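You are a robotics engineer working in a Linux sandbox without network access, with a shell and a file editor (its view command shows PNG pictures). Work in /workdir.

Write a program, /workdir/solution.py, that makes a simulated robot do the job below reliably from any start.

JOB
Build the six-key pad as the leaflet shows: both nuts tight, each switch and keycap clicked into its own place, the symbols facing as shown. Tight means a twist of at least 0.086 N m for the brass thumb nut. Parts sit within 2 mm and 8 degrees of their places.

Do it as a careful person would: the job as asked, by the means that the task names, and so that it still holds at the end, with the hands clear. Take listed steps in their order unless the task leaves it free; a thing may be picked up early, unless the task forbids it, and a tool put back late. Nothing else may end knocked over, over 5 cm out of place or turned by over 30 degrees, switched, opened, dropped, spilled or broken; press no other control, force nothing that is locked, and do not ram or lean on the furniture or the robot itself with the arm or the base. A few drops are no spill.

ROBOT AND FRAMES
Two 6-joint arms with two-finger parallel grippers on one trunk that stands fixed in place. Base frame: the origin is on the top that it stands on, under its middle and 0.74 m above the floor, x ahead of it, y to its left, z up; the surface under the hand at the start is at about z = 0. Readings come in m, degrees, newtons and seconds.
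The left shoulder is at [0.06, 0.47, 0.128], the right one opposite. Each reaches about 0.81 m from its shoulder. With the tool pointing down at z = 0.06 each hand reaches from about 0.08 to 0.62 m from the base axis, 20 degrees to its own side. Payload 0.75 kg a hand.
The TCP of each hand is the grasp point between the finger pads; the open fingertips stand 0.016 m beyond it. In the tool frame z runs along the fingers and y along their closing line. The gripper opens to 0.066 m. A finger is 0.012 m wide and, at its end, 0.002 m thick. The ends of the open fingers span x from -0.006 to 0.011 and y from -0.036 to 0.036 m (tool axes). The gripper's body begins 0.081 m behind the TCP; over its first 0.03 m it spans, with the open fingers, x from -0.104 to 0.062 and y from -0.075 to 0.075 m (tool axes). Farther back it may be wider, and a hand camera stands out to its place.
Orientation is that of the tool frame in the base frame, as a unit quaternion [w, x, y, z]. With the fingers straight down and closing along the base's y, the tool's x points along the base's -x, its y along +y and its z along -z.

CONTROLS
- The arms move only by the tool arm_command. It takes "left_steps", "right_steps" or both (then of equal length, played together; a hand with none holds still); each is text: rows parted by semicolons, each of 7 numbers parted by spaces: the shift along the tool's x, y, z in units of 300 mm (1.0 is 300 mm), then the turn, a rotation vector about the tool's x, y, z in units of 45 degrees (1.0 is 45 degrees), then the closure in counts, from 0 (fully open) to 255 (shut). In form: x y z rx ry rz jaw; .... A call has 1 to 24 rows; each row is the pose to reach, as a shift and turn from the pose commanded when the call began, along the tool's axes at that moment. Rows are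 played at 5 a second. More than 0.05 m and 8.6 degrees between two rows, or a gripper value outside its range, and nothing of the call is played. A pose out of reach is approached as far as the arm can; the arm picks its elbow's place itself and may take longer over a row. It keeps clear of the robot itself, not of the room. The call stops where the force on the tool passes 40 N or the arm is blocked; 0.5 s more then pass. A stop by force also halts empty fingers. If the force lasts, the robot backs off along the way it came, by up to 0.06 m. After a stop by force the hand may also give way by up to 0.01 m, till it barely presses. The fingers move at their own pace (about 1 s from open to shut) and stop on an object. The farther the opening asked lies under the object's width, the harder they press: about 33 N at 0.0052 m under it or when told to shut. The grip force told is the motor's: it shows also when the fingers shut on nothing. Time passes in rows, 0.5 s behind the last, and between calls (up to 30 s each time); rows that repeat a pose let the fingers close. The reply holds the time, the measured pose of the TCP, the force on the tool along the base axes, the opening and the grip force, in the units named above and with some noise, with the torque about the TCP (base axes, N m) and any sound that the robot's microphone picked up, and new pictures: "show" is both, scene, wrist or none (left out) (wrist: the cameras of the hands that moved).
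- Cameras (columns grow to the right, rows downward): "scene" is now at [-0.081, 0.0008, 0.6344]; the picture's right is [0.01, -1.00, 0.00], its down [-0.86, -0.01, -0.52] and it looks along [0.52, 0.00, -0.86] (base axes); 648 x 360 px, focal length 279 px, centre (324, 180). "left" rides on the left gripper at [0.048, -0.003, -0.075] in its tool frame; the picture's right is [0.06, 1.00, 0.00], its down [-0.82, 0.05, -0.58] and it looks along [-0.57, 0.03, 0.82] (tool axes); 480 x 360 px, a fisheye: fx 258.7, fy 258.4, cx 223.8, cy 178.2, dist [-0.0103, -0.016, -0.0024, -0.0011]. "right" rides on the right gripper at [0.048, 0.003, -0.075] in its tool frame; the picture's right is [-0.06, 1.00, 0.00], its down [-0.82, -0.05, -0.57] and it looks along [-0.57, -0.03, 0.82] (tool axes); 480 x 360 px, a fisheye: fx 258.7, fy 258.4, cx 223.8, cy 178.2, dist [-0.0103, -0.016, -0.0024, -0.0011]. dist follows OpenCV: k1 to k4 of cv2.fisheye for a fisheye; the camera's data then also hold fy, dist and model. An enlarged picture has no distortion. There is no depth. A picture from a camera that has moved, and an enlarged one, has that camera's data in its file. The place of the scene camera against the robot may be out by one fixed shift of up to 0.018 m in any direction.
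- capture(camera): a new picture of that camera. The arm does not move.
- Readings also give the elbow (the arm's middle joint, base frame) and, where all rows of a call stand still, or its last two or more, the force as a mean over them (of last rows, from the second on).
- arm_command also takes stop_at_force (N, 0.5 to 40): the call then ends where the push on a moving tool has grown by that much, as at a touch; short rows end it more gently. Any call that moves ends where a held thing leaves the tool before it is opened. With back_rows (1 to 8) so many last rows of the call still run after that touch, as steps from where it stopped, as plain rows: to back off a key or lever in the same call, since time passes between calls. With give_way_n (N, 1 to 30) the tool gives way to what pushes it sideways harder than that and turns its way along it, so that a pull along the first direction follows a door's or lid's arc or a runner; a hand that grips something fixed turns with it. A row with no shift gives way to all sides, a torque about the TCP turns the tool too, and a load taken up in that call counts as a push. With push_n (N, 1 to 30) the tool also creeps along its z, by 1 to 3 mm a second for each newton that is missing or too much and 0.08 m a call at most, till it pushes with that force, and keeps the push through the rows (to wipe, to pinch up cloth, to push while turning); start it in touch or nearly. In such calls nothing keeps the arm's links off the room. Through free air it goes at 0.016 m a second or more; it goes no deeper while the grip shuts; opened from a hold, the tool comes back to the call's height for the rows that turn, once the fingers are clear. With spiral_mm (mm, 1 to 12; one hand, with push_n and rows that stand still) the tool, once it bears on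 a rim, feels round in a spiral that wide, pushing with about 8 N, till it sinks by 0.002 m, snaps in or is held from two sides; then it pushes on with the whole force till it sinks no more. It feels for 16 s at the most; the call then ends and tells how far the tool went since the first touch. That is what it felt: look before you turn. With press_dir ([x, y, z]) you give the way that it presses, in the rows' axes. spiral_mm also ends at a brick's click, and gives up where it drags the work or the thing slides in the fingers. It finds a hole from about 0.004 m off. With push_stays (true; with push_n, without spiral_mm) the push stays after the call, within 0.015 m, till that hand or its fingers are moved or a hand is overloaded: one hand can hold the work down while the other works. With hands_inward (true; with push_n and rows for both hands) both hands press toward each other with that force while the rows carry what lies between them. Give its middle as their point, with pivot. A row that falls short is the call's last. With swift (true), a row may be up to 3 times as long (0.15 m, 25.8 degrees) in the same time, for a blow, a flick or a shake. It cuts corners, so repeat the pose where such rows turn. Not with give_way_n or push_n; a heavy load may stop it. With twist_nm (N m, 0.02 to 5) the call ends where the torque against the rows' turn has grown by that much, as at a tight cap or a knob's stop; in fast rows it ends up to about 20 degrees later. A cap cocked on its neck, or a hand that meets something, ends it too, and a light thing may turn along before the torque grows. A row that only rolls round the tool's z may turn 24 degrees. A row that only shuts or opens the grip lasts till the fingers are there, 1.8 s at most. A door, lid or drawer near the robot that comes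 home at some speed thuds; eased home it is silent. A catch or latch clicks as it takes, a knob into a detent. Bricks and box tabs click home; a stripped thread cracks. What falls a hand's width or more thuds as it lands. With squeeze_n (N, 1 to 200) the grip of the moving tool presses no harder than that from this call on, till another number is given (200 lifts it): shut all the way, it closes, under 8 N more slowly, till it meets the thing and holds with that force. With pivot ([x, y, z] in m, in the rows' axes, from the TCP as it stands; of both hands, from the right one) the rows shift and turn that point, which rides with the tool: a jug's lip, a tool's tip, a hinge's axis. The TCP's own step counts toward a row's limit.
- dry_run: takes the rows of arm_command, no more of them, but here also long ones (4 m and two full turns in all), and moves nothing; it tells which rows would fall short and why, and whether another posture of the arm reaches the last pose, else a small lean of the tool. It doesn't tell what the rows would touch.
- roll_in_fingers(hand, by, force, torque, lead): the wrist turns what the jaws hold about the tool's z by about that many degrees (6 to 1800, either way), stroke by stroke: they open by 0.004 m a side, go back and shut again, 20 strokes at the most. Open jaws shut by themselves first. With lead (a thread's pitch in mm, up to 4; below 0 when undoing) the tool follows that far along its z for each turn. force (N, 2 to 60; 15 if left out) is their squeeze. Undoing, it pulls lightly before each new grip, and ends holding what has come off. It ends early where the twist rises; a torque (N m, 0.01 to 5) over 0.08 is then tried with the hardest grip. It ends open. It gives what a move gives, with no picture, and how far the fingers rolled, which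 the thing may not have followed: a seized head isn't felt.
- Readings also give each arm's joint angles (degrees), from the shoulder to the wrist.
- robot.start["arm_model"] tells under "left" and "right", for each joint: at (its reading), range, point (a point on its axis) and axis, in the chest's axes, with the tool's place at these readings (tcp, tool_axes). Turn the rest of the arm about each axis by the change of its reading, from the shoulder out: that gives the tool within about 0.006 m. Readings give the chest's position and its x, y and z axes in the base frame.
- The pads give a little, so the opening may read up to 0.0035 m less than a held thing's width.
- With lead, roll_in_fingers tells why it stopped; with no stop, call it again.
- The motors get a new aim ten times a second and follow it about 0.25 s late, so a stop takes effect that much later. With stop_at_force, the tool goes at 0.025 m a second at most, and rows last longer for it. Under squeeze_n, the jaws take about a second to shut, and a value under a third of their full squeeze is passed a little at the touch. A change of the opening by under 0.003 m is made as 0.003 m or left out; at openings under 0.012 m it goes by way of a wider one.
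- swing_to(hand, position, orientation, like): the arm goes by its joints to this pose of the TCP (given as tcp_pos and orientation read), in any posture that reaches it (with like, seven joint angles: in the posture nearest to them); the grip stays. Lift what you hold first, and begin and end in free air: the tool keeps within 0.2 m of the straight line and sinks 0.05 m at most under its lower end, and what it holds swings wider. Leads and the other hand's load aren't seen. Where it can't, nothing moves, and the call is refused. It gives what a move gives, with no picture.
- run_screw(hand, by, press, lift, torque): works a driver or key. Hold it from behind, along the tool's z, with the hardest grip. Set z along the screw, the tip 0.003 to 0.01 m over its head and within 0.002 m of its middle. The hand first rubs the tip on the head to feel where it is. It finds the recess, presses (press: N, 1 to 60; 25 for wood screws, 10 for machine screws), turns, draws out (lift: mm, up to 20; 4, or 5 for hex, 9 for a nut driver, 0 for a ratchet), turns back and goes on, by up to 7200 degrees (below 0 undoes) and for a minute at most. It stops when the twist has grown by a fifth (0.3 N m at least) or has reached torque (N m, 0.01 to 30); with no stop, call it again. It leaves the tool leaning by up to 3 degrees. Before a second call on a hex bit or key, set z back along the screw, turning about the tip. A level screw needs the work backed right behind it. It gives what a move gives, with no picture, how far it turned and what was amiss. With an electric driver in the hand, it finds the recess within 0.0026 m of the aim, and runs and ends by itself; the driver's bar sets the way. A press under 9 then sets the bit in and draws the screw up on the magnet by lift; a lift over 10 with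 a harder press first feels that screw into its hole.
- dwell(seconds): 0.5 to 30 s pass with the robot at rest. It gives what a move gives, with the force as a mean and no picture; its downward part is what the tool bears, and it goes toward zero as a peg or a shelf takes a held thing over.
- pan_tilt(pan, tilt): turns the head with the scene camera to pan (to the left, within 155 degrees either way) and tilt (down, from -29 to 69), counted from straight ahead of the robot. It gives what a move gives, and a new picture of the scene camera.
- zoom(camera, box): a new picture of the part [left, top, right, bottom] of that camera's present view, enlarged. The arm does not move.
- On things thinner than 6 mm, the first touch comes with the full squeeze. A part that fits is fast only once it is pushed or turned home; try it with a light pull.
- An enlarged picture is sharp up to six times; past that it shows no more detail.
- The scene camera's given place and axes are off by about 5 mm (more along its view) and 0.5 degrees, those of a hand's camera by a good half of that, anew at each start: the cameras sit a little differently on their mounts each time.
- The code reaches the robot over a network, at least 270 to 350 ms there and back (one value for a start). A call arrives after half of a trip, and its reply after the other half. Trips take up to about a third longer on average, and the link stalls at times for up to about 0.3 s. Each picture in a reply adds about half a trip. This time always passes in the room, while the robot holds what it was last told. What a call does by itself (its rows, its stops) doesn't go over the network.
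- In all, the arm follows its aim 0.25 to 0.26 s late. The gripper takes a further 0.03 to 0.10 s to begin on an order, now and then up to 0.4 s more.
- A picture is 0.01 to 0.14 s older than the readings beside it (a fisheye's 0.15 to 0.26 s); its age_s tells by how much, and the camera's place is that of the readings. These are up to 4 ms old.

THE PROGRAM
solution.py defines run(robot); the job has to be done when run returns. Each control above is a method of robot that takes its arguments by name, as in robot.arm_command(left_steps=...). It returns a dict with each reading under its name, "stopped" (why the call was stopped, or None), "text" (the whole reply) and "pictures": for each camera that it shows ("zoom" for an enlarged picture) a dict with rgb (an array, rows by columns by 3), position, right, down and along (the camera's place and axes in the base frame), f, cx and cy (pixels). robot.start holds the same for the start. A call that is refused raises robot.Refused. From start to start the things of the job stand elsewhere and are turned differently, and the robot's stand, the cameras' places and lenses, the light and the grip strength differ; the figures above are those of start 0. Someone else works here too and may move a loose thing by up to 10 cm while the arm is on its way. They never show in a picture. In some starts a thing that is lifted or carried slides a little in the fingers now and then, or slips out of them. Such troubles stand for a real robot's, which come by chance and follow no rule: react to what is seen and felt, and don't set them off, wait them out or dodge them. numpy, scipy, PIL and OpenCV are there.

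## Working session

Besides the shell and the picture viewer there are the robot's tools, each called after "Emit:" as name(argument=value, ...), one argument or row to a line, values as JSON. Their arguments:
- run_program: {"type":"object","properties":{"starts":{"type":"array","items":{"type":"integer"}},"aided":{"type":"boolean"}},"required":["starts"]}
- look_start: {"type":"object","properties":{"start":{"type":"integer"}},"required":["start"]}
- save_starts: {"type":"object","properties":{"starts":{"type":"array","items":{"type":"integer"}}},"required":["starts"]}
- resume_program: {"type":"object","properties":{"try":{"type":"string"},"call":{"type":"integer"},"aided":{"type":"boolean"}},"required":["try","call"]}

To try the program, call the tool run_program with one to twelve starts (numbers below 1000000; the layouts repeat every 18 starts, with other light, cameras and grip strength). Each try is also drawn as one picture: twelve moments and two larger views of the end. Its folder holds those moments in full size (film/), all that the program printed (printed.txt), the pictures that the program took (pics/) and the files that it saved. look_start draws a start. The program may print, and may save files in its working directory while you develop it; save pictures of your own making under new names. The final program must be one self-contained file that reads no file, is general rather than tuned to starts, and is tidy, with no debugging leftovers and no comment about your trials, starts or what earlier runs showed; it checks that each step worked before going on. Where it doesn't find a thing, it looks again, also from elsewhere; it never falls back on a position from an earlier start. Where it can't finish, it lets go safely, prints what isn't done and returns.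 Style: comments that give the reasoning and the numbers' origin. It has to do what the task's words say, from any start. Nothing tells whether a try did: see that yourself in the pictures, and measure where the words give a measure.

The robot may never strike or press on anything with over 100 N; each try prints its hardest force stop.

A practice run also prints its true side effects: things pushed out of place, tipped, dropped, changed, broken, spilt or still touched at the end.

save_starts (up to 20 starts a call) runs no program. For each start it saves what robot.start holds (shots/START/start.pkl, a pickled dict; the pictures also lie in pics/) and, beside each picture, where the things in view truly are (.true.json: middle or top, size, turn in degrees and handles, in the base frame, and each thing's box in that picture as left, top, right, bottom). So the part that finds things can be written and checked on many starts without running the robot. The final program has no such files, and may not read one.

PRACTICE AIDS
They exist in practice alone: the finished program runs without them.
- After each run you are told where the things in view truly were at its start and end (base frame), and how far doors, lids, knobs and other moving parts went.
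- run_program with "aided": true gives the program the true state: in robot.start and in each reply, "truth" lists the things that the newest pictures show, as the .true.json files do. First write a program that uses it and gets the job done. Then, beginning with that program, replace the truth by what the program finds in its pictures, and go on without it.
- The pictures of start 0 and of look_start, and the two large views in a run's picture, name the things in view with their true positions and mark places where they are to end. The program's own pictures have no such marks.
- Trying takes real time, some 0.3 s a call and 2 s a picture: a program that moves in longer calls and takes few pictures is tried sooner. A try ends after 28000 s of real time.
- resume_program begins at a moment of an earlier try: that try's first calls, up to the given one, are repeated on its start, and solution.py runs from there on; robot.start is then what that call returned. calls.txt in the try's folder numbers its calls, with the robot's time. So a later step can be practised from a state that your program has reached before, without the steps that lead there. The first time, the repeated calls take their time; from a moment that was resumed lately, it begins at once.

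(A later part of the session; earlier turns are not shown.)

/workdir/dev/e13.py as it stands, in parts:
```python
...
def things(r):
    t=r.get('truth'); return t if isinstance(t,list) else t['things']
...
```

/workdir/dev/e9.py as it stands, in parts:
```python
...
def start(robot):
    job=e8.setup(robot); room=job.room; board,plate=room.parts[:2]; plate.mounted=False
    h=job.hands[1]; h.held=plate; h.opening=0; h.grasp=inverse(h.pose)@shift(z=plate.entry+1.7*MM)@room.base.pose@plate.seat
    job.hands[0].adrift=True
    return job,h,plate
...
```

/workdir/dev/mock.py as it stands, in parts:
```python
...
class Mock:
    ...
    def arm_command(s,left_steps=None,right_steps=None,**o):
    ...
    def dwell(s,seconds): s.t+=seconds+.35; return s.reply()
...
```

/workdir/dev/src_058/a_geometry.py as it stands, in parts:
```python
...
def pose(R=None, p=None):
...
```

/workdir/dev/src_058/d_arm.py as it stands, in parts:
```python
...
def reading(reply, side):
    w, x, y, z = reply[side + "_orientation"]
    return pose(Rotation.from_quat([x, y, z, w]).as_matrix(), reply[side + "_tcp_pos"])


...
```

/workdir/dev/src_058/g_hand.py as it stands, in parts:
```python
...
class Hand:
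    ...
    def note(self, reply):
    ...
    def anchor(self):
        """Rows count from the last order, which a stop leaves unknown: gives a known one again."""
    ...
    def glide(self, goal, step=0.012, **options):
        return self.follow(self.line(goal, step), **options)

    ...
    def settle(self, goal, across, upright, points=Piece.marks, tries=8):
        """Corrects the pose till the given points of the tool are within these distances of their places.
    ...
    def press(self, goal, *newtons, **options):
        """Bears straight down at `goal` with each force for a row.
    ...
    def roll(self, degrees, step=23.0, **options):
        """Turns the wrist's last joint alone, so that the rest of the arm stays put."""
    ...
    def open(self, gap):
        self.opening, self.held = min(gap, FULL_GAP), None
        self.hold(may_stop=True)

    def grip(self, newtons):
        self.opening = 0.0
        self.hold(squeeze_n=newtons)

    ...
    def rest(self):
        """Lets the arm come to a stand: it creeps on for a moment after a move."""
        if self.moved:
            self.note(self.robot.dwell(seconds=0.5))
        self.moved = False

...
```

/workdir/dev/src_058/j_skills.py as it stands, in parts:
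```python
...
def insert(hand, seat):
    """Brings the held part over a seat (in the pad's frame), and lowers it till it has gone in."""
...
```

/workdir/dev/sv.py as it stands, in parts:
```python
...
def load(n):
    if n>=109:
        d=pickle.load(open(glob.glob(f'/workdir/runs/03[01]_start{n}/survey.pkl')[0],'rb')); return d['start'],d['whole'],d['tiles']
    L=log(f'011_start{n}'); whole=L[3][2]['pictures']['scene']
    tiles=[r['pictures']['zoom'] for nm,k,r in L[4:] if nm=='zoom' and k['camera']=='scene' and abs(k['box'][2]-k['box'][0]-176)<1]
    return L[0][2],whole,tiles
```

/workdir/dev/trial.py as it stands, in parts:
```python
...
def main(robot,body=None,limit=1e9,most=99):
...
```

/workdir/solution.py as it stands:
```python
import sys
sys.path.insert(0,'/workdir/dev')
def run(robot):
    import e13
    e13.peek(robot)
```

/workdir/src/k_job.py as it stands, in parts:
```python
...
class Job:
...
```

Emit:
resume_program(
  try="059_start319",
  call=256,
  aided=true,
)

```text
start 319: the program ran to its end; ended at 404 s after 3 calls; force stops 0; side effects: none; picture: runs/064_start319/film.png
truly, at the start (base frame, m): keypad base middle [0.183, 0.006, 0.016], turned -120.0 degrees; keypad circuit board middle [0.335, 0.252, 0.016], turned -91.0 degrees; switch plate middle [0.308, -0.205, 0.017], turned -90.0 degrees; brass thumb nut middle [0.392, 0.152, 0.006], turned -130.0 degrees; brass thumb nut middle [0.048, 0.184, 0.006], turned -178.0 degrees; red key switch middle [0.379, 0.019, 0.008], turned -49.0 degrees; yellow key switch middle [0.303, 0.392, 0.008], turned 6.0 degrees; blue key switch middle [0.231, -0.126, 0.008], turned 50.0 degrees; brown key switch middle [0.361, 0.096, 0.008], turned 150.0 degrees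; green key switch middle [0.264, 0.15, 0.008], turned -101.0 degrees; purple key switch middle [0.024, 0.221, 0.008], turned 154.0 degrees; white keycap middle [0.416, -0.191, 0.006], turned 74.0 degrees; teal keycap middle [0.196, -0.294, 0.006], turned 46.0 degrees; grey keycap middle [0.068, 0.094, 0.006], turned -164.0 degrees; orange keycap middle [0.141, -0.162, 0.006], turned -54.0 degrees; black keycap middle [0.324, -0.035, 0.006], turned 67.0 degrees
truly, at the end (base frame, m): keypad base middle [0.183, 0.006, 0.016], turned -120.0 degrees; keypad circuit board middle [0.193, 0.005, 0.021], turned -120.0 degrees; switch plate middle [0.183, 0.005, 0.023], turned -120.0 degrees; brass thumb nut middle [0.392, 0.152, 0.006], turned -130.0 degrees; brass thumb nut middle [0.22, 0.071, 0.035], turned 31.0 degrees; red key switch middle [0.379, 0.019, 0.008], turned -49.0 degrees; yellow key switch middle [0.303, 0.392, 0.008], turned 6.0 degrees; blue key switch middle [0.231, -0.126, 0.008], turned 50.0 degrees; brown key switch middle [0.361, 0.096, 0.008], turned 150.0 degrees; green key switch middle [0.264, 0.15, 0.008], turned -101.0 degrees; purple key switch middle [0.024, 0.221, 0.008], turned 154.0 degrees; white keycap middle [0.416, -0.191, 0.006], turned 74.0 degrees; teal keycap middle [0.196, -0.294, 0.006], turned 46.0 degrees; grey keycap middle [0.068, 0.094, 0.006], turned -164.0 degrees; orange keycap middle [0.141, -0.162, 0.006], turned -54.0 degrees; black keycap middle [0.324, -0.035, 0.006], turned 67.0 degrees
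[0.221, 0.0739, 0.0467] [1.7, -2.0, -0.1] 0.0257
now t None None F None T None [] 
     [(' base', [0.183, 0.006, 0.016], -120.0, 0), ('board', [0.193, 0.005, 0.021], -120.0, 0), ('plate', [0.183, 0.005, 0.023], -120.0, 0), ('b nut', [0.22, 0.071, 0.035], 31.0, 0)]
```

```bash
cd /workdir && cat >> dev/e13.py <<'E'
def brief(robot,tag):
    r=robot.capture(camera='scene')
    print(tag,[(x['name'][-5:],x['centre'],x['yaw'],x['tilt']) for x in things(r) if x['name'] in('keypad base','keypad circuit board')])
def opening(robot,wait):
    if wait: robot.dwell(seconds=wait)
    r=robot.arm_command(left_steps='0 0 0 0 0 0 155'); print(r['left_tcp_pos'],r['left_wrist_force'],r['left_finger_gap'])
    brief(robot,'opened')
E
sed -i 's/e13.peek(robot)/e13.opening(robot,0.7)/' solution.py; cat solution.py
```

```text
import sys
sys.path.insert(0,'/workdir/dev')
def run(robot):
    import e13
    e13.opening(robot,0.7)
```

Emit:
resume_program(
  try="059_start319",
  call=255,
  aided=true,
)

```text
start 319: the program ran to its end; ended at 404 s after 3 calls; force stops 0; side effects: none; picture: runs/065_start319/film.png
truly, at the start (base frame, m): keypad base middle [0.183, 0.006, 0.016], turned -120.0 degrees; keypad circuit board middle [0.335, 0.252, 0.016], turned -91.0 degrees; switch plate middle [0.308, -0.205, 0.017], turned -90.0 degrees; brass thumb nut middle [0.392, 0.152, 0.006], turned -130.0 degrees; brass thumb nut middle [0.048, 0.184, 0.006], turned -178.0 degrees; red key switch middle [0.379, 0.019, 0.008], turned -49.0 degrees; yellow key switch middle [0.303, 0.392, 0.008], turned 6.0 degrees; blue key switch middle [0.231, -0.126, 0.008], turned 50.0 degrees; brown key switch middle [0.361, 0.096, 0.008], turned 150.0 degrees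; green key switch middle [0.264, 0.15, 0.008], turned -101.0 degrees; purple key switch middle [0.024, 0.221, 0.008], turned 154.0 degrees; white keycap middle [0.416, -0.191, 0.006], turned 74.0 degrees; teal keycap middle [0.196, -0.294, 0.006], turned 46.0 degrees; grey keycap middle [0.068, 0.094, 0.006], turned -164.0 degrees; orange keycap middle [0.141, -0.162, 0.006], turned -54.0 degrees; black keycap middle [0.324, -0.035, 0.006], turned 67.0 degrees
truly, at the end (base frame, m): keypad base middle [0.183, 0.006, 0.016], turned -120.0 degrees; keypad circuit board middle [0.191, 0.002, 0.021], turned -120.0 degrees; switch plate middle [0.183, 0.005, 0.023], turned -120.0 degrees; brass thumb nut middle [0.392, 0.152, 0.006], turned -130.0 degrees; brass thumb nut middle [0.22, 0.071, 0.035], turned 31.0 degrees; red key switch middle [0.379, 0.019, 0.008], turned -49.0 degrees; yellow key switch middle [0.303, 0.392, 0.008], turned 6.0 degrees; blue key switch middle [0.231, -0.126, 0.008], turned 50.0 degrees; brown key switch middle [0.361, 0.096, 0.008], turned 150.0 degrees; green key switch middle [0.264, 0.15, 0.008], turned -101.0 degrees; purple key switch middle [0.024, 0.221, 0.008], turned 154.0 degrees; white keycap middle [0.416, -0.191, 0.006], turned 74.0 degrees; teal keycap middle [0.196, -0.294, 0.006], turned 46.0 degrees; grey keycap middle [0.068, 0.094, 0.006], turned -164.0 degrees; orange keycap middle [0.141, -0.162, 0.006], turned -54.0 degrees; black keycap middle [0.324, -0.035, 0.006], turned 67.0 degrees
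[0.221, 0.0738, 0.0467] [0.3, -2.7, -0.5] 0.0257
opened [(' base', [0.183, 0.006, 0.016], -120.0, 0), ('board', [0.191, 0.002, 0.021], -120.0, 0)]
```

```bash
cd /workdir && sed -i 's/e13.opening(robot,0.7)/e13.opening(robot,0)/' solution.py
```

```text
(no output)
```

Emit:
resume_program(
  try="059_start319",
  call=255,
  aided=true,
)

```text
start 319: the program ran to its end; ended at 402 s after 2 calls; force stops 0; side effects: none; picture: runs/066_start319/film.png
truly, at the start (base frame, m): keypad base middle [0.183, 0.006, 0.016], turned -120.0 degrees; keypad circuit board middle [0.335, 0.252, 0.016], turned -91.0 degrees; switch plate middle [0.308, -0.205, 0.017], turned -90.0 degrees; brass thumb nut middle [0.392, 0.152, 0.006], turned -130.0 degrees; brass thumb nut middle [0.048, 0.184, 0.006], turned -178.0 degrees; red key switch middle [0.379, 0.019, 0.008], turned -49.0 degrees; yellow key switch middle [0.303, 0.392, 0.008], turned 6.0 degrees; blue key switch middle [0.231, -0.126, 0.008], turned 50.0 degrees; brown key switch middle [0.361, 0.096, 0.008], turned 150.0 degrees; green key switch middle [0.264, 0.15, 0.008], turned -101.0 degrees; purple key switch middle [0.024, 0.221, 0.008], turned 154.0 degrees; white keycap middle [0.416, -0.191, 0.006], turned 74.0 degrees; teal keycap middle [0.196, -0.294, 0.006], turned 46.0 degrees; grey keycap middle [0.068, 0.094, 0.006], turned -164.0 degrees; orange keycap middle [0.141, -0.162, 0.006], turned -54.0 degrees; black keycap middle [0.324, -0.035, 0.006], turned 67.0 degrees
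truly, at the end (base frame, m): keypad base middle [0.183, 0.006, 0.016], turned -120.0 degrees; keypad circuit board middle [0.193, 0.005, 0.021], turned -120.0 degrees; switch plate middle [0.183, 0.005, 0.023], turned -120.0 degrees; brass thumb nut middle [0.392, 0.152, 0.006], turned -130.0 degrees; brass thumb nut middle [0.22, 0.071, 0.035], turned 31.0 degrees; red key switch middle [0.379, 0.019, 0.008], turned -49.0 degrees; yellow key switch middle [0.303, 0.392, 0.008], turned 6.0 degrees; blue key switch middle [0.231, -0.126, 0.008], turned 50.0 degrees; brown key switch middle [0.361, 0.096, 0.008], turned 150.0 degrees; green key switch middle [0.264, 0.15, 0.008], turned -101.0 degrees; purple key switch middle [0.024, 0.221, 0.008], turned 154.0 degrees; white keycap middle [0.416, -0.191, 0.006], turned 74.0 degrees; teal keycap middle [0.196, -0.294, 0.006], turned 46.0 degrees; grey keycap middle [0.068, 0.094, 0.006], turned -164.0 degrees; orange keycap middle [0.141, -0.162, 0.006], turned -54.0 degrees; black keycap middle [0.324, -0.035, 0.006], turned 67.0 degrees
[0.221, 0.0738, 0.0466] [1.5, -2.6, -0.1] 0.0257
opened [(' base', [0.183, 0.006, 0.016], -120.0, 0), ('board', [0.193, 0.005, 0.021], -120.0, 0)]
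```

```bash
cd /workdir && for f in runs/*/stress.txt; do echo "== $f $(wc -l < $f)"; done; for f in runs/05[0-2]*/stress.txt runs/04[89]*/stress.txt; do [ -f $f ] && echo "== $f" && cut -c1-230 $f | head -22; done 2>/dev/null | head -90
```

```text
== runs/051_start202/stress.txt 1
== runs/053_start202/stress.txt 19
== runs/054_start105/stress.txt 9
== runs/054_start136/stress.txt 9
== runs/054_start202/stress.txt 11
== runs/054_start203/stress.txt 10
== runs/054_start212/stress.txt 10
== runs/054_start213/stress.txt 11
== runs/051_start202/stress.txt
0 step 1.0 start [-0.3   0.75  0.01] end [-0.52  0.53  5.9   0.06] landed [-0.31  0.37  5.57  0.06] slip [-0.05 -0.34] base [-0.16  0.19 -0.04] F 1.9 pcb [-0.6   2.31  0.79] jump [0.26 2.24 1.37]
```

```bash
cd /workdir && cat src/i_sight.py | sed -n 95,214p; grep -h LAYERS runs/058_start*/trace.txt | cut -c1-90 | head -50
```

```text
    if isinstance(part, Cap) and max(symbol_match(picture, part, facing, screen) for facing in part.facings(T)) < 0.45:
        return False
    # The camera's first picture is mostly of the grey table; the exposure differs from picture to picture.
    colour = colour_seen(picture, np.broadcast_to(np.median(hand.lens.smooth, (0, 1)), picture.rgb.shape), part, T) + 1
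    return (colour_misfit(colour * part.colour.mean() / colour.mean(), part.colour) < 3
            and hand.room.clearance(apply(T, [part.middle]), part)[0] > -2.5 * MM)


def seat_guesses(part, pad):
    return [shift(z=z) @ pad @ part.seat for z in np.linspace(0, part.entry, 3)]


def loose_stages(part, pad, reach):
    """Where to search for a part: as it was last seen, then on each of its sides, then at any tilt."""
    T = part.pose
    if isinstance(part, Board):
        turns = product((-2, 0, 2), (0,)), product(range(-8, 9, 2), (-12, 0, 12))
        return [([shift(z=z * MM) @ swivel(T, yaw) @ turn("x", roll) for z, (yaw, roll) in product((-4, 0, 4), stage)],
                 reach, near(5 * MM, 5)) for stage in turns]
    middle, level = apply(T, part.middle), max(0.0, apply(T, part.shape.corners)[:, 2].min())
    # The scene camera cannot tell how high up on the pad a piece has landed; often it is at its seat.
    levels = level + np.array([0] if level < 4 * MM else [0, 7, -7]) * MM
    on_sides = [guess for z in levels for guess in part.guesses(middle, z, part.rests)]
    stages = [([swivel(T, yaw) for yaw in (-7, 0, 7)], reach, resting(1.5 * MM, 2)),
              (on_sides, reach + 4 * MM, resting(2 * MM, 3)),
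              (part.guesses(middle, level, range(0, 180, 15)), reach + 4 * MM, near(6 * MM, 15))]
    if pad is not None and distance(T, pad @ part.seat) < 0.025:
        stages.insert(1, (seat_guesses(part, pad), 5 * MM, near(4 * MM, 8)))
    return stages


def sight_loose(hand, part, reach):
    """Finds a part that lies within `reach` of where it was, though maybe on another side."""
    T = part.pose
    picture = hand.look(apply(T, part.shape.corners), reach + 2 * MM)
    screen = hand.screen(T[:3, 3], part.shape.radius, part)
    found = find_part(picture, part, T, loose_stages(part, hand.room.base.pose, reach), screen,
                      partial(believable, hand, picture, part, screen))
    if found is None:
        if isinstance(part, Piece):
            part.pose = None
            part.bad_leads.append(T)
        raise Trouble("it is not where it was last seen")
    part.pose = found


def sight_held(hand):
    """Finds how the held part sits in the fingers: it can slide, tip about the closing line, or square up."""
    part, T = hand.held, hand.pose @ hand.grasp
    picture = hand.look(apply(T, part.shape.corners), 6 * MM)
    step = 3 if isinstance(part, Board) else 6

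    def tipped(axis, steps):
        return [hand.pose @ shift(z=-2 * MM) @ turn(axis, step * i) @ shift(z=2 * MM) @ hand.grasp
                for i in range(-steps, steps + 1)]

    stages = [(tipped("y", 1), 3 * MM, near(3 * MM, 8)), ([T], 0.3 * MM, near(3 * MM, 8)),
              (tipped("y", 12) + tipped("x", 7) + tipped("z", 7), 8 * MM, near(5 * MM, 12))]
    # In the gripper's shade a dark part's edges are faint; but the jaws tell that it is there.
    found = find_part(picture, part, T, stages, hand.screen(T[:3, 3], part.shape.radius, part),
                      lambda fit: fit.share > 0.42)
    if found is None:
        raise Trouble("it does not show between the fingers")
    part.pose, hand.grasp = found, inverse(hand.pose) @ found


def pad_screen(hand):
    room = hand.room
    return hand.screen(room.base.pose[:3, 3], 0.12, room.base, *(part for part in room.parts if part.mounted))


def sight_pad(hand, part):
    """The pad's pose as it shows around a part's seat; the base slides at a touch."""
    room, plated = hand.room, hand.room.parts[1].mounted
    seat = room.base.pose @ part.seat
    picture = hand.look(apply(seat, part.shape.corners), 35 * MM)
    # All keys look alike from close by, so the search stops short of half their pitch.
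    stages = [([swivel(seat, yaw) @ inverse(part.seat) for yaw in yaws], reach * MM, resting(MM, 0.3))
              for yaws, reach in (((0,), 3), (range(-12, 13, 3), 7))]
    fit = best_fit(picture, room.pad(base=not plated), stages, pad_screen(hand), good=0.8 if plated else GOOD)
    if fit is None:
        raise Trouble("the pad does not show around its seat")
    if plated and isinstance(part, Nut):        # its stud belongs to the base
        play = near(np.array([0.6, 0.6, 0.05]) * MM, (0.03, 0.03, 0.4))
        fit = refine(picture, room.pad(keys=False), fit.pose, partial(play, fit.pose), (6, 4, 3, 2), pad_screen(hand))
    room.base.pose = flat(fit.pose)
    return fit.pose


def sight_layers(hand):
    """The move that would bring the plate's holes over those of the circuit board under it."""
    (board, plate), rings = hand.room.parts[:2], rings_shape(KEY_X)
    under = sight_pad(hand, plate) @ board.seat
    picture = hand.look(apply(under, rings.edges[:, :3]), 6 * MM)
    play = near(np.array([3, 3, 0.02]) * MM, (0.02, 0.02, 1))
    fit = best_fit(picture, rings, [([swivel(under, yaw) for yaw in (-0.6, 0, 0.6)], 3.5 * MM, play)],
                   hand.screen(under[:3, 3], 0.06, hand.room.base, board))
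    if fit is None:
        raise Trouble("the circuit board does not show through the plate")
    return fit.pose @ inverse(under)


def sight_both(hand):
    """Finds the held part and the pad from one place, so that the camera's errors cancel."""
    sight_held(hand)
    return sight_pad(hand, hand.held)


def sight_seated(hand, part):
    """Finds a part on or just over its seat, and returns the pad's pose as seen from the same place."""
    part.mounted, part.pose = False, hand.room.base.pose @ part.seat
    pad = sight_pad(hand, part)
    guesses = seat_guesses(part, pad)
    picture = hand.look(apply(guesses[1], part.shape.corners), 8 * MM)
    stages = [(guesses[:1], 2 * MM, near(2 * MM, 3)), (guesses, 5 * MM, near(4 * MM, 8))]
    found = find_part(picture, part, guesses[0], stages, hand.screen(part.pose[:3, 3], part.shape.radius, part))
    if found is None:
        raise Trouble("it does not show at its seat")
    part.pose = found
    return pad
[ 335  506.2]   LAYERS ov45 0.99/175 [ 0.7   0.36 -0.29]
[ 348  521.2]   LAYERS ov48 0.92/170 [ 0.79  0.98 -0.03]
[ 367  543.7]   LAYERS ov50 0.93/177 [-0.26  0.22 -0.07]
[ 314  463.2]   LAYERS ov43 0.94/171 [-0.42 -0.35 -0.34]
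[ 327  479.3]   LAYERS ov46 0.95/163 [-0.7   0.16 -0.06]
[ 336  490.1]   LAYERS ov48 0.93/166 [-0.46 -0.02  0.08]
[ 349  505.7]   LAYERS ov51 0.86/156 [-0.82 -0.26 -0.07]
[ 368  528.9]   LAYERS ov53 0.94/170 [-0.44  0.07  0.01]
[ 277  394.9]   LAYERS ov39 0.98/176 [-0.84 -0.06  0.11]
[ 288  407.2]   LAYERS ov42 0.93/179 [-0.81 -0.15  0.14]
[ 305  426.5]   LAYERS ov44 0.94/175 [-0.18  0.05  0.05]
[ 367  536.2]   LAYERS ov45 0.98/178 [-0.11  0.26 -0.07]
[ 349  529.5]   LAYERS ov41 0.98/173 [-0.25 -1.03 -0.07]
[ 362  544.9]   LAYERS ov44 0.99/154 [ 0.   -0.98  0.  ]
[ 388  575.7]   LAYERS ov46 0.91/172 [ 0.21 -0.64  0.04]
[ 401  591.2]   LAYERS ov49 0.94/162 [ 0.08 -0.79 -0.08]
[ 426  620.9]   LAYERS ov51 0.92/171 [ 0.21 -0.44 -0.01]
[ 308  473.8]   LAYERS ov39 0.98/173 [ 0.26  0.05 -0.21]
[ 337  510.6]   LAYERS ov49 0.97/173 [ 0.02  0.06 -0.01]
[ 294  456.3]   LAYERS ov39 0.98/172 [ 0.21  0.38 -0.01]
[ 305  469.8]   LAYERS ov42 0.87/163 [ 0.    0.26 -0.05]
[ 316  482.9]   LAYERS ov44 0.93/169 [-0.31 -0.5  -0.15]
[ 329  498.4]   LAYERS ov47 0.93/164 [-0.04 -0.47 -0.08]
[ 346  518.9]   LAYERS ov49 0.91/168 [-0.32 -0.52 -0.01]
[ 361  537.1]   LAYERS ov52 0.98/160 [-0.06 -0.41  0.01]
[ 378  557.6]   LAYERS ov54 0.94/166 [-0.35 -0.54 -0.03]
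[ 291  481.6]   LAYERS ov45 0.95/174 [-0.31  0.12 -0.04]
[ 277  403.0]   LAYERS ov39 0.99/173 [0.19 0.11 0.03]
[ 300  451.4]   LAYERS ov43 0.98/172 [-0.16 -0.48  0.12]
[ 311  463.8]   LAYERS ov46 0.97/161 [ 0.01 -0.17 -0.02]
[ 318  471.8]   LAYERS ov48 0.95/170 [-0.19 -0.1  -0.1 ]
[ 316  464.9]   LAYERS ov41 0.97/171 [-0.9   0.08 -0.  ]
[ 338  490.5]   LAYERS ov44 0.95/149 [-0.92  0.17 -0.07]
[ 361  517.0]   LAYERS ov46 0.90/172 [-0.33  0.15 -0.02]
```

```bash
cd /workdir && cut -c1-220 runs/053_start202/stress.txt; for s in 105 202 213; do echo == $s; cut -c1-120 runs/054_start$s/stress.txt; done
```

```text
0 (0, 0) step 1.0 start [ 0.    0.01 -0.01] landed [ 0.08 -0.43  5.18  0.14] slip [-0.02 -0.03] base [-0.09  0.12] pcb [-0.86 -0.26  0.21] up [-0.05  0.02] jump [-0.14  0.7 ]
1 (0, 0) step 1.0 start [ 0.02 -0.1  -0.19] landed [0.2  0.01 4.83 0.23] slip [-0.05 -0.02] base [-0.22  0.01] pcb [-0.76 -0.25  0.2 ] up [0.01 0.03] jump [ 0.01 -0.04]
2 (0, 0) step 1.0 start [-0.03 -0.28 -0.08] landed [ 0.04 -0.27  4.57 -0.03] slip [-0.01  0.02] base [-0.59  0.23] pcb [-0.73 -0.34  0.27] up [-0.13  0.12] jump [ 0.04 -0.06]
3 (0.0, -0.3) step 1.0 start [ 0.01 -0.56  0.01] landed [0.01 0.05 4.36 0.17] slip [-0.    0.08] base [-0.06  0.44] pcb [-0.93 -0.34  0.27] up [ 0.17 -0.06] jump [-0.17  0.05]
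4 (0.3, 0.0) step 1.0 start [ 0.1  -0.07 -0.15] landed [-0.45 -0.13  5.23 -0.01] slip [-0.02 -0.11] base [-0.09  0.38] pcb [-0.62 -0.33  0.28] up [ 0.13 -0.07] jump [-0.13  0.08]
5 (-0.3, 0.0) step 1.0 start [-0.27  0.14  0.06] landed [0.01 0.27 5.2  0.07] slip [ 0.01 -0.14] base [-0.65 -0.06] pcb [-0.76 -0.17  0.24] up [ 0.1  -0.03] jump [ 0.06 -0.01]
6 (0.0, 0.3) step 1.0 start [-0.07  0.39 -0.1 ] landed [ 0.25  0.38  5.31 -0.01] slip [0.02 0.13] base [-0.93 -0.06] pcb [-0.73 -0.1   0.18] up [-0.27  0.08] jump [ 0.34 -0.14]
7 (0.0, -0.6) step 1.0 start [ 0.01 -0.49 -0.01] landed [ 0.39  0.08  5.74 -0.01] slip [0.02 0.01] base [-1.    0.55] pcb [-0.62 -0.32  0.31] up [-0.08  0.08] jump [-0.14  0.05]
8 (0.6, 0.0) step 1.0 start [ 0.49 -0.07 -0.03] landed [ 0.41 -0.    4.61 -0.09] slip [ 0.01 -0.24] base [-0.91  0.37] pcb [-0.62 -0.22  0.28] up [ 0.07 -0.01] jump [ 0.03 -0.02]
9 (-0.6, 0.0) step 1.0 start [-0.58 -0.12 -0.06] landed [-0.37 -0.27  5.43 -0.1 ] slip [0.  0.3] base [-0.63  0.12] pcb [-0.67 -0.19  0.23] up [-0.09  0.05] jump [ 0.12 -0.1 ]
10 (0.0, 0.6) step 1.0 start [-0.16  0.65 -0.06] landed [0.16 0.31 5.65 0.03] slip [ 0.   -0.16] base [-0.95  0.23] pcb [-0.83 -0.24  0.3 ] up [ 0.1  -0.01] jump [-0.15  0.07]
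11 (0.0, -0.9) step 1.0 start [ 0.17 -0.76  0.11] landed [ 0.34 -0.52  5.24  0.06] slip [0.   0.06] base [-0.55  0.03] pcb [-0.69 -0.3   0.33] up [-0.04 -0.  ] jump [-0.03  0.04]
12 (0.9, 0.0) step 1.0 start [ 0.73 -0.11 -0.03] landed [ 0.17 -0.15  5.3   0.09] slip [ 0.   -0.71] base [-0.6   0.07] pcb [-0.84 -0.23  0.29] up [ 0.16 -0.08] jump [-0.09  0.04]
13 (-0.9, 0.0) step 1.0 start [-0.57 -0.03 -0.07] landed [-0.55  0.01  4.69 -0.03] slip [-0.01  0.03] base [-0.52  0.15] pcb [-0.75 -0.11 -0.49] up [ 0.13 -0.78] jump [-0.   -0.01]
14 (0.0, 0.9) step 1.0 start [ 0.    0.91 -0.05] landed [-0.82  0.99  6.16 -0.37] slip [0.2  2.91] base [-0.71  0.03] pcb [-0.91  0.42  0.27] up [ 0.1  -0.04] jump [0.43 0.81]
15 (0.0, -1.2) step 1.0 start [ 0.13 -1.03  0.19] landed [ 0.22 -0.39  4.58  0.17] slip [-0.    0.16] base [-0.45  0.05] pcb [-0.77  0.45  0.27] up [ 0.07 -0.03] jump [-0.04  0.02]
16 (1.2, 0.0) step 1.0 start [ 1.24  0.06 -0.2 ] landed [ 0.97  0.03 10.45  0.01] slip [ 0.03 -0.28] base [-0.34  0.12] pcb [-0.98  0.29  0.34] up [-0.08 -0.  ] jump [-0.08  0.08]
17 (-1.2, 0.0) step 1.0 start [-1.16 -0.02 -0.11] landed [-0.59  0.57  5.44 -0.02] slip [ 0.02 -0.23] base [-0.87  0.04] pcb [-0.8   0.26  0.36] up [ 0.14 -0.07] jump [-0.17  0.08]
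18 (0.0, 1.2) step 1.0 start [-0.03  1.47  0.13] landed [-0.31  1.61 10.39  0.16] slip [ 0.14 -0.41] base [-0.7  -0.02] pcb [-1.04  0.46  0.25] up [-0.03 -0.02] jump [ 0.24 -0.08]
== 105
held [-0.03  0.2   0.  ] left [ 0.38 -0.03 -0.21]
held [-0.19 -0.29 -0.33] left [ 0.16 -0.41 -0.52]
held [ 0.25  0.29 -0.18] left [ 0.57  0.31 -0.22]
held [ 0.01 -0.15 -0.04] left [ 0.21 -0.23 -0.28]
held [0.12 0.35 0.26] left [0.23 0.16 0.05]
plate [ 1.03 -2.43 -2.25] h 22.1 pcb [-0.17  0.07  0.13]
plate [ 0.97 -1.21 -0.96] h 14.7 pcb [-0.15  0.01  0.15]
plate [-0.45  0.24  0.12] h 5.5 pcb [-0.41  0.05  0.11]
plate [-0.08 -0.1  -0.13] h 1.5 pcb [-0.52  0.13  0.01]
== 202
held [ 0.02 -0.28 -0.19] left [-0.14 -0.44 -0.4 ]
held [-0.22  0.01 -0.25] left [-0.23  0.13 -0.37]
held [-0.33  0.21  0.1 ] left [-0.85  0.48  0.5 ]
held [ 0.03 -0.2   0.03] left [-0.84  0.3   0.49]
held [-0.23  0.23 -0.24] left [-0.93  0.59  0.26]
plate [-0.12 -1.08 -1.43] h 22.0 pcb [-0.41  0.53  0.39]
plate [-0.1   1.02  0.48] h 14.1 pcb [-0.42  0.73  0.3 ]
plate [ 0.02 -0.35 -0.01] h 5.4 pcb [-0.63  1.56  3.47]
plate [-0.08 -0.02 -0.41] h 1.0 pcb [-0.59  3.19  2.94]
plate [ 0.01 -0.55 -0.01] h 0.6 pcb [-0.61  3.12  2.95]
plate [-0.34  0.15  0.03] h 1.2 pcb [-0.53  3.2   2.91]
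== 213
held [-0.08  0.31 -0.01] left [ 0.52  0.04 -0.31]
held [ 0.1  -0.2   0.13] left [ 0.73 -0.22  0.09]
held [-0.19  0.22  0.18] left [0.31 0.12 0.12]
held [-0.3 -0.1 -0. ] left [ 0.14 -0.19 -0.21]
held [-0.27  0.06 -0.07] left [ 0.03  0.03 -0.25]
plate [-0.29 -2.81 -2.75] h 22.2 pcb [-0.64  0.01 -0.3 ]
plate [-0.25 -0.66 -0.86] h 14.2 pcb [-0.85  0.08 -0.3 ]
plate [ 0.38 -0.57 -0.64] h 5.5 pcb [-0.78  0.02 -0.28]
plate [ 0.33 -0.51 -0.45] h 0.6 pcb [-0.74 -0.01 -0.31]
plate [-0.34  0.46  0.42] h 0.8 pcb [-0.99 -0.02 -0.3 ]
plate [0.21 0.07 0.03] h 0.0 pcb [-0.89 -0.04 -0.13]
```

Emit:
save_starts(
  starts=[319],
)

```text
shots/319: start.pkl, pics/000_scene.true.json, pics/000_right.true.json, pics/000_left.true.json
```

```bash
cd /workdir && cat > dev/e14.py <<'E'
"""release stress from resume 059_start319 call 254: how often does the board lock?"""
from trial import *
def board(robot):
    t=robot.capture(camera='scene').get('truth'); t=t if isinstance(t,list) else t['things']; d={x['name']:x for x in t}
    b,p=d['keypad base'],d['keypad circuit board']; v=(np.array(p['centre'])-b['centre'])*1e3; a=np.radians(b['yaw'])
    return np.array([v[0]*np.cos(a)+v[1]*np.sin(a),-v[0]*np.sin(a)+v[1]*np.cos(a)-9.5]),b
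def cycles(robot,n=80,seed=1):
    rng=np.random.default_rng(seed)
    robot.start=dict(pickle.load(open('/workdir/shots/319/start.pkl','rb')))
    job=k_job.Job(robot); h=job.hands[0]; r=robot.dwell(seconds=.5); h.note(r); h.opening=0
    h.order=reading(r,'left'); h.adrift=True; h.anchor(); h.glide(h.pose); h.rest(); h.open(26); h.roll(-250); home=h.pose
    out=open('stress.txt','w')
    for i in range(n):
        h.anchor(); h.rest()
        h.settle(pose(h.pose[:3,:3],home[:3,3]),.55*MM,.8*MM,tries=3)
        h.grip(30); gap=h.gap; h.press(h.pose,6,12,12); h.roll(160*(-1)**i,15); h.glide(h.pose); f=S['last']['left_wrist_force']; before=h.pose
        h.open(26); v,b=board(robot)
        print(i,'gap %.1f'%gap,f,'moved',((h.pose-before)[:3,3]*1e3).round(1),'board',v.round(1),b['centre'],b['yaw'],file=out,flush=True)
        if np.abs(v).max()>2.2: print('locked at',i); return
    print('no lock in',n)
E
cat > solution.py <<'E'
import sys
sys.path.insert(0,'/workdir/dev')
def run(robot):
    import trial,e14
    trial.main(robot,e14.cycles)
E
```

```text
(no output)
```

Emit:
resume_program(
  try="059_start319",
  call=254,
  aided=true,
)

```text
start 319: the program ran to its end; ended at 870 s after 345 calls; force stops 0; side effects: none; picture: runs/068_start319/film.png
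truly, at the start (base frame, m): keypad base middle [0.183, 0.006, 0.016], turned -120.0 degrees; keypad circuit board middle [0.335, 0.252, 0.016], turned -91.0 degrees; switch plate middle [0.308, -0.205, 0.017], turned -90.0 degrees; brass thumb nut middle [0.392, 0.152, 0.006], turned -130.0 degrees; brass thumb nut middle [0.048, 0.184, 0.006], turned -178.0 degrees; red key switch middle [0.379, 0.019, 0.008], turned -49.0 degrees; yellow key switch middle [0.303, 0.392, 0.008], turned 6.0 degrees; blue key switch middle [0.231, -0.126, 0.008], turned 50.0 degrees; brown key switch middle [0.361, 0.096, 0.008], turned 150.0 degrees; green key switch middle [0.264, 0.15, 0.008], turned -101.0 degrees; purple key switch middle [0.024, 0.221, 0.008], turned 154.0 degrees; white keycap middle [0.416, -0.191, 0.006], turned 74.0 degrees; teal keycap middle [0.196, -0.294, 0.006], turned 46.0 degrees; grey keycap middle [0.068, 0.094, 0.006], turned -164.0 degrees; orange keycap middle [0.141, -0.162, 0.006], turned -54.0 degrees; black keycap middle [0.324, -0.035, 0.006], turned 67.0 degrees
truly, at the end (base frame, m): keypad base middle [0.184, 0.012, 0.016], turned -116.0 degrees; keypad circuit board middle [0.192, 0.008, 0.021], turned -116.0 degrees; switch plate middle [0.184, 0.013, 0.023], turned -116.0 degrees; brass thumb nut middle [0.392, 0.152, 0.006], turned -130.0 degrees; brass thumb nut middle [0.216, 0.079, 0.035], turned 82.0 degrees; red key switch middle [0.379, 0.019, 0.008], turned -49.0 degrees; blue key switch middle [0.231, -0.126, 0.008], turned 50.0 degrees; brown key switch middle [0.361, 0.096, 0.008], turned 150.0 degrees; green key switch middle [0.264, 0.15, 0.008], turned -101.0 degrees; purple key switch middle [0.024, 0.221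, 0.008], turned 154.0 degrees; white keycap middle [0.416, -0.191, 0.006], turned 74.0 degrees; teal keycap middle [0.196, -0.294, 0.006], turned 46.0 degrees; grey keycap middle [0.068, 0.094, 0.006], turned -164.0 degrees; orange keycap middle [0.141, -0.162, 0.006], turned -54.0 degrees; black keycap middle [0.324, -0.035, 0.006], turned 67.0 degrees; pink keycap middle [0.065, -0.183, 0.006], turned 87.0 degrees
.send([q - sag + (friction * np.sign(levers) + GIVE * levers * force) * (force > 0)
           ~~~~~~~~~^^^^^^^^^^^^^^^^^^^^^^^^^^^^^^^^^^^^^^^^^^^^^^^^^^^^^^^^^^^^^^^^^^^^^^^^^^^^^^
                      for force in newtons], **options)
                      ^^^^^^^^^^^^^^^^^^^^^^^^^^^^^^^^^
  File "/workdir/src/g_hand.py", line 163, in send
    stopped = self.play(poses[1:], **options)
  File "/workdir/src/g_hand.py", line 149, in play
    raise Trouble(reply["stopped"])
e_things.Trouble: stopped in row 3 (left hand): the held thing left the tool; the commanded pose is now the measured one

sim 869 s, real 1388 s, cpu 2 s, calls 344
```

```bash
cd /workdir; d=$(ls -d runs/* | tail -1); echo $d; cut -c1-130 $d/stress.txt | awk 'NR<=12 || NR%6==0'; tail -2 $d/stress.txt
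```

```text
runs/068_start319
0 gap 16.4 [-1.4, 2.6, 0.0] moved [ 0.1 -0.7 -0. ] board [-0.5 -0.6] [0.183, 0.006, 0.016] -120.0
1 gap 15.9 [-1.5, 1.8, -0.1] moved [-0.4  0.7  0.3] board [-0.4 -0.6] [0.182, 0.007, 0.016] -119.0
2 gap 15.9 [-0.2, 1.8, -1.2] moved [ 0.6 -0.9  0.2] board [-0.4 -0.6] [0.183, 0.006, 0.016] -119.0
3 gap 15.7 [0.1, 1.9, -0.9] moved [-0.3  0.6  0.1] board [-0.4 -0.6] [0.182, 0.007, 0.016] -119.0
4 gap 15.9 [0.4, -0.7, -0.7] moved [ 0.1 -0.4 -0.3] board [-0.9  0.3] [0.182, 0.006, 0.016] -119.0
5 gap 15.9 [-0.1, -0.6, -1.8] moved [-0.2  0.  -0.9] board [-0.2 -0.6] [0.182, 0.007, 0.016] -118.0
6 gap 16.0 [-1.8, 2.7, -3.2] moved [-0.  -0.   0.1] board [-0.2 -0.6] [0.182, 0.007, 0.016] -118.0
7 gap 15.9 [-0.6, 2.0, -3.9] moved [ 0. -0. -0.] board [-0.2 -0.6] [0.182, 0.008, 0.016] -118.0
8 gap 16.1 [0.7, -0.5, 0.0] moved [-0.2  0.3  0.2] board [-0.4 -0.6] [0.183, 0.006, 0.016] -119.0
9 gap 16.1 [-0.9, -0.4, -2.5] moved [-0.   0.2  0.1] board [-0.7  0.3] [0.182, 0.007, 0.016] -118.0
10 gap 16.3 [1.0, 0.5, 1.3] moved [ 0.2 -0.4 -0. ] board [-0.4 -0.6] [0.183, 0.006, 0.016] -119.0
11 gap 16.1 [-0.7, 1.2, 0.6] moved [ 0.5 -0.9 -0.3] board [-0.2 -0.6] [0.183, 0.007, 0.016] -118.0
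17 gap 16.5 [1.2, -2.4, 2.3] moved [ 0.   0.1 -0. ] board [-1. -1.] [0.182, 0.008, 0.016] -117.0
23 gap 17.2 [1.0, -1.4, 1.4] moved [ 0.1 -0.3  1.1] board [ 0.1 -0.6] [0.183, 0.007, 0.016] -116.0
29 gap 17.5 [-1.7, 4.9, -0.2] moved [-0.3  1.   1.5] board [-0.1 -0.6] [0.183, 0.009, 0.016] -117.0
29 gap 17.5 [-1.7, 4.9, -0.2] moved [-0.3  1.   1.5] board [-0.1 -0.6] [0.183, 0.009, 0.016] -117.0
30 gap 0.0 [1.3, -3.7, 2.9] moved [-1.1 -0.2  0.8] board [ 0.1 -0.6] [0.183, 0.009, 0.016] -116.0
```

```bash
cd /workdir && cp dev/solution_059.py solution.py && md5sum solution.py && ls dev/STOP 2>/dev/null
```

```text
dee748470705e6299957a0fcfd2b8760  solution.py
```

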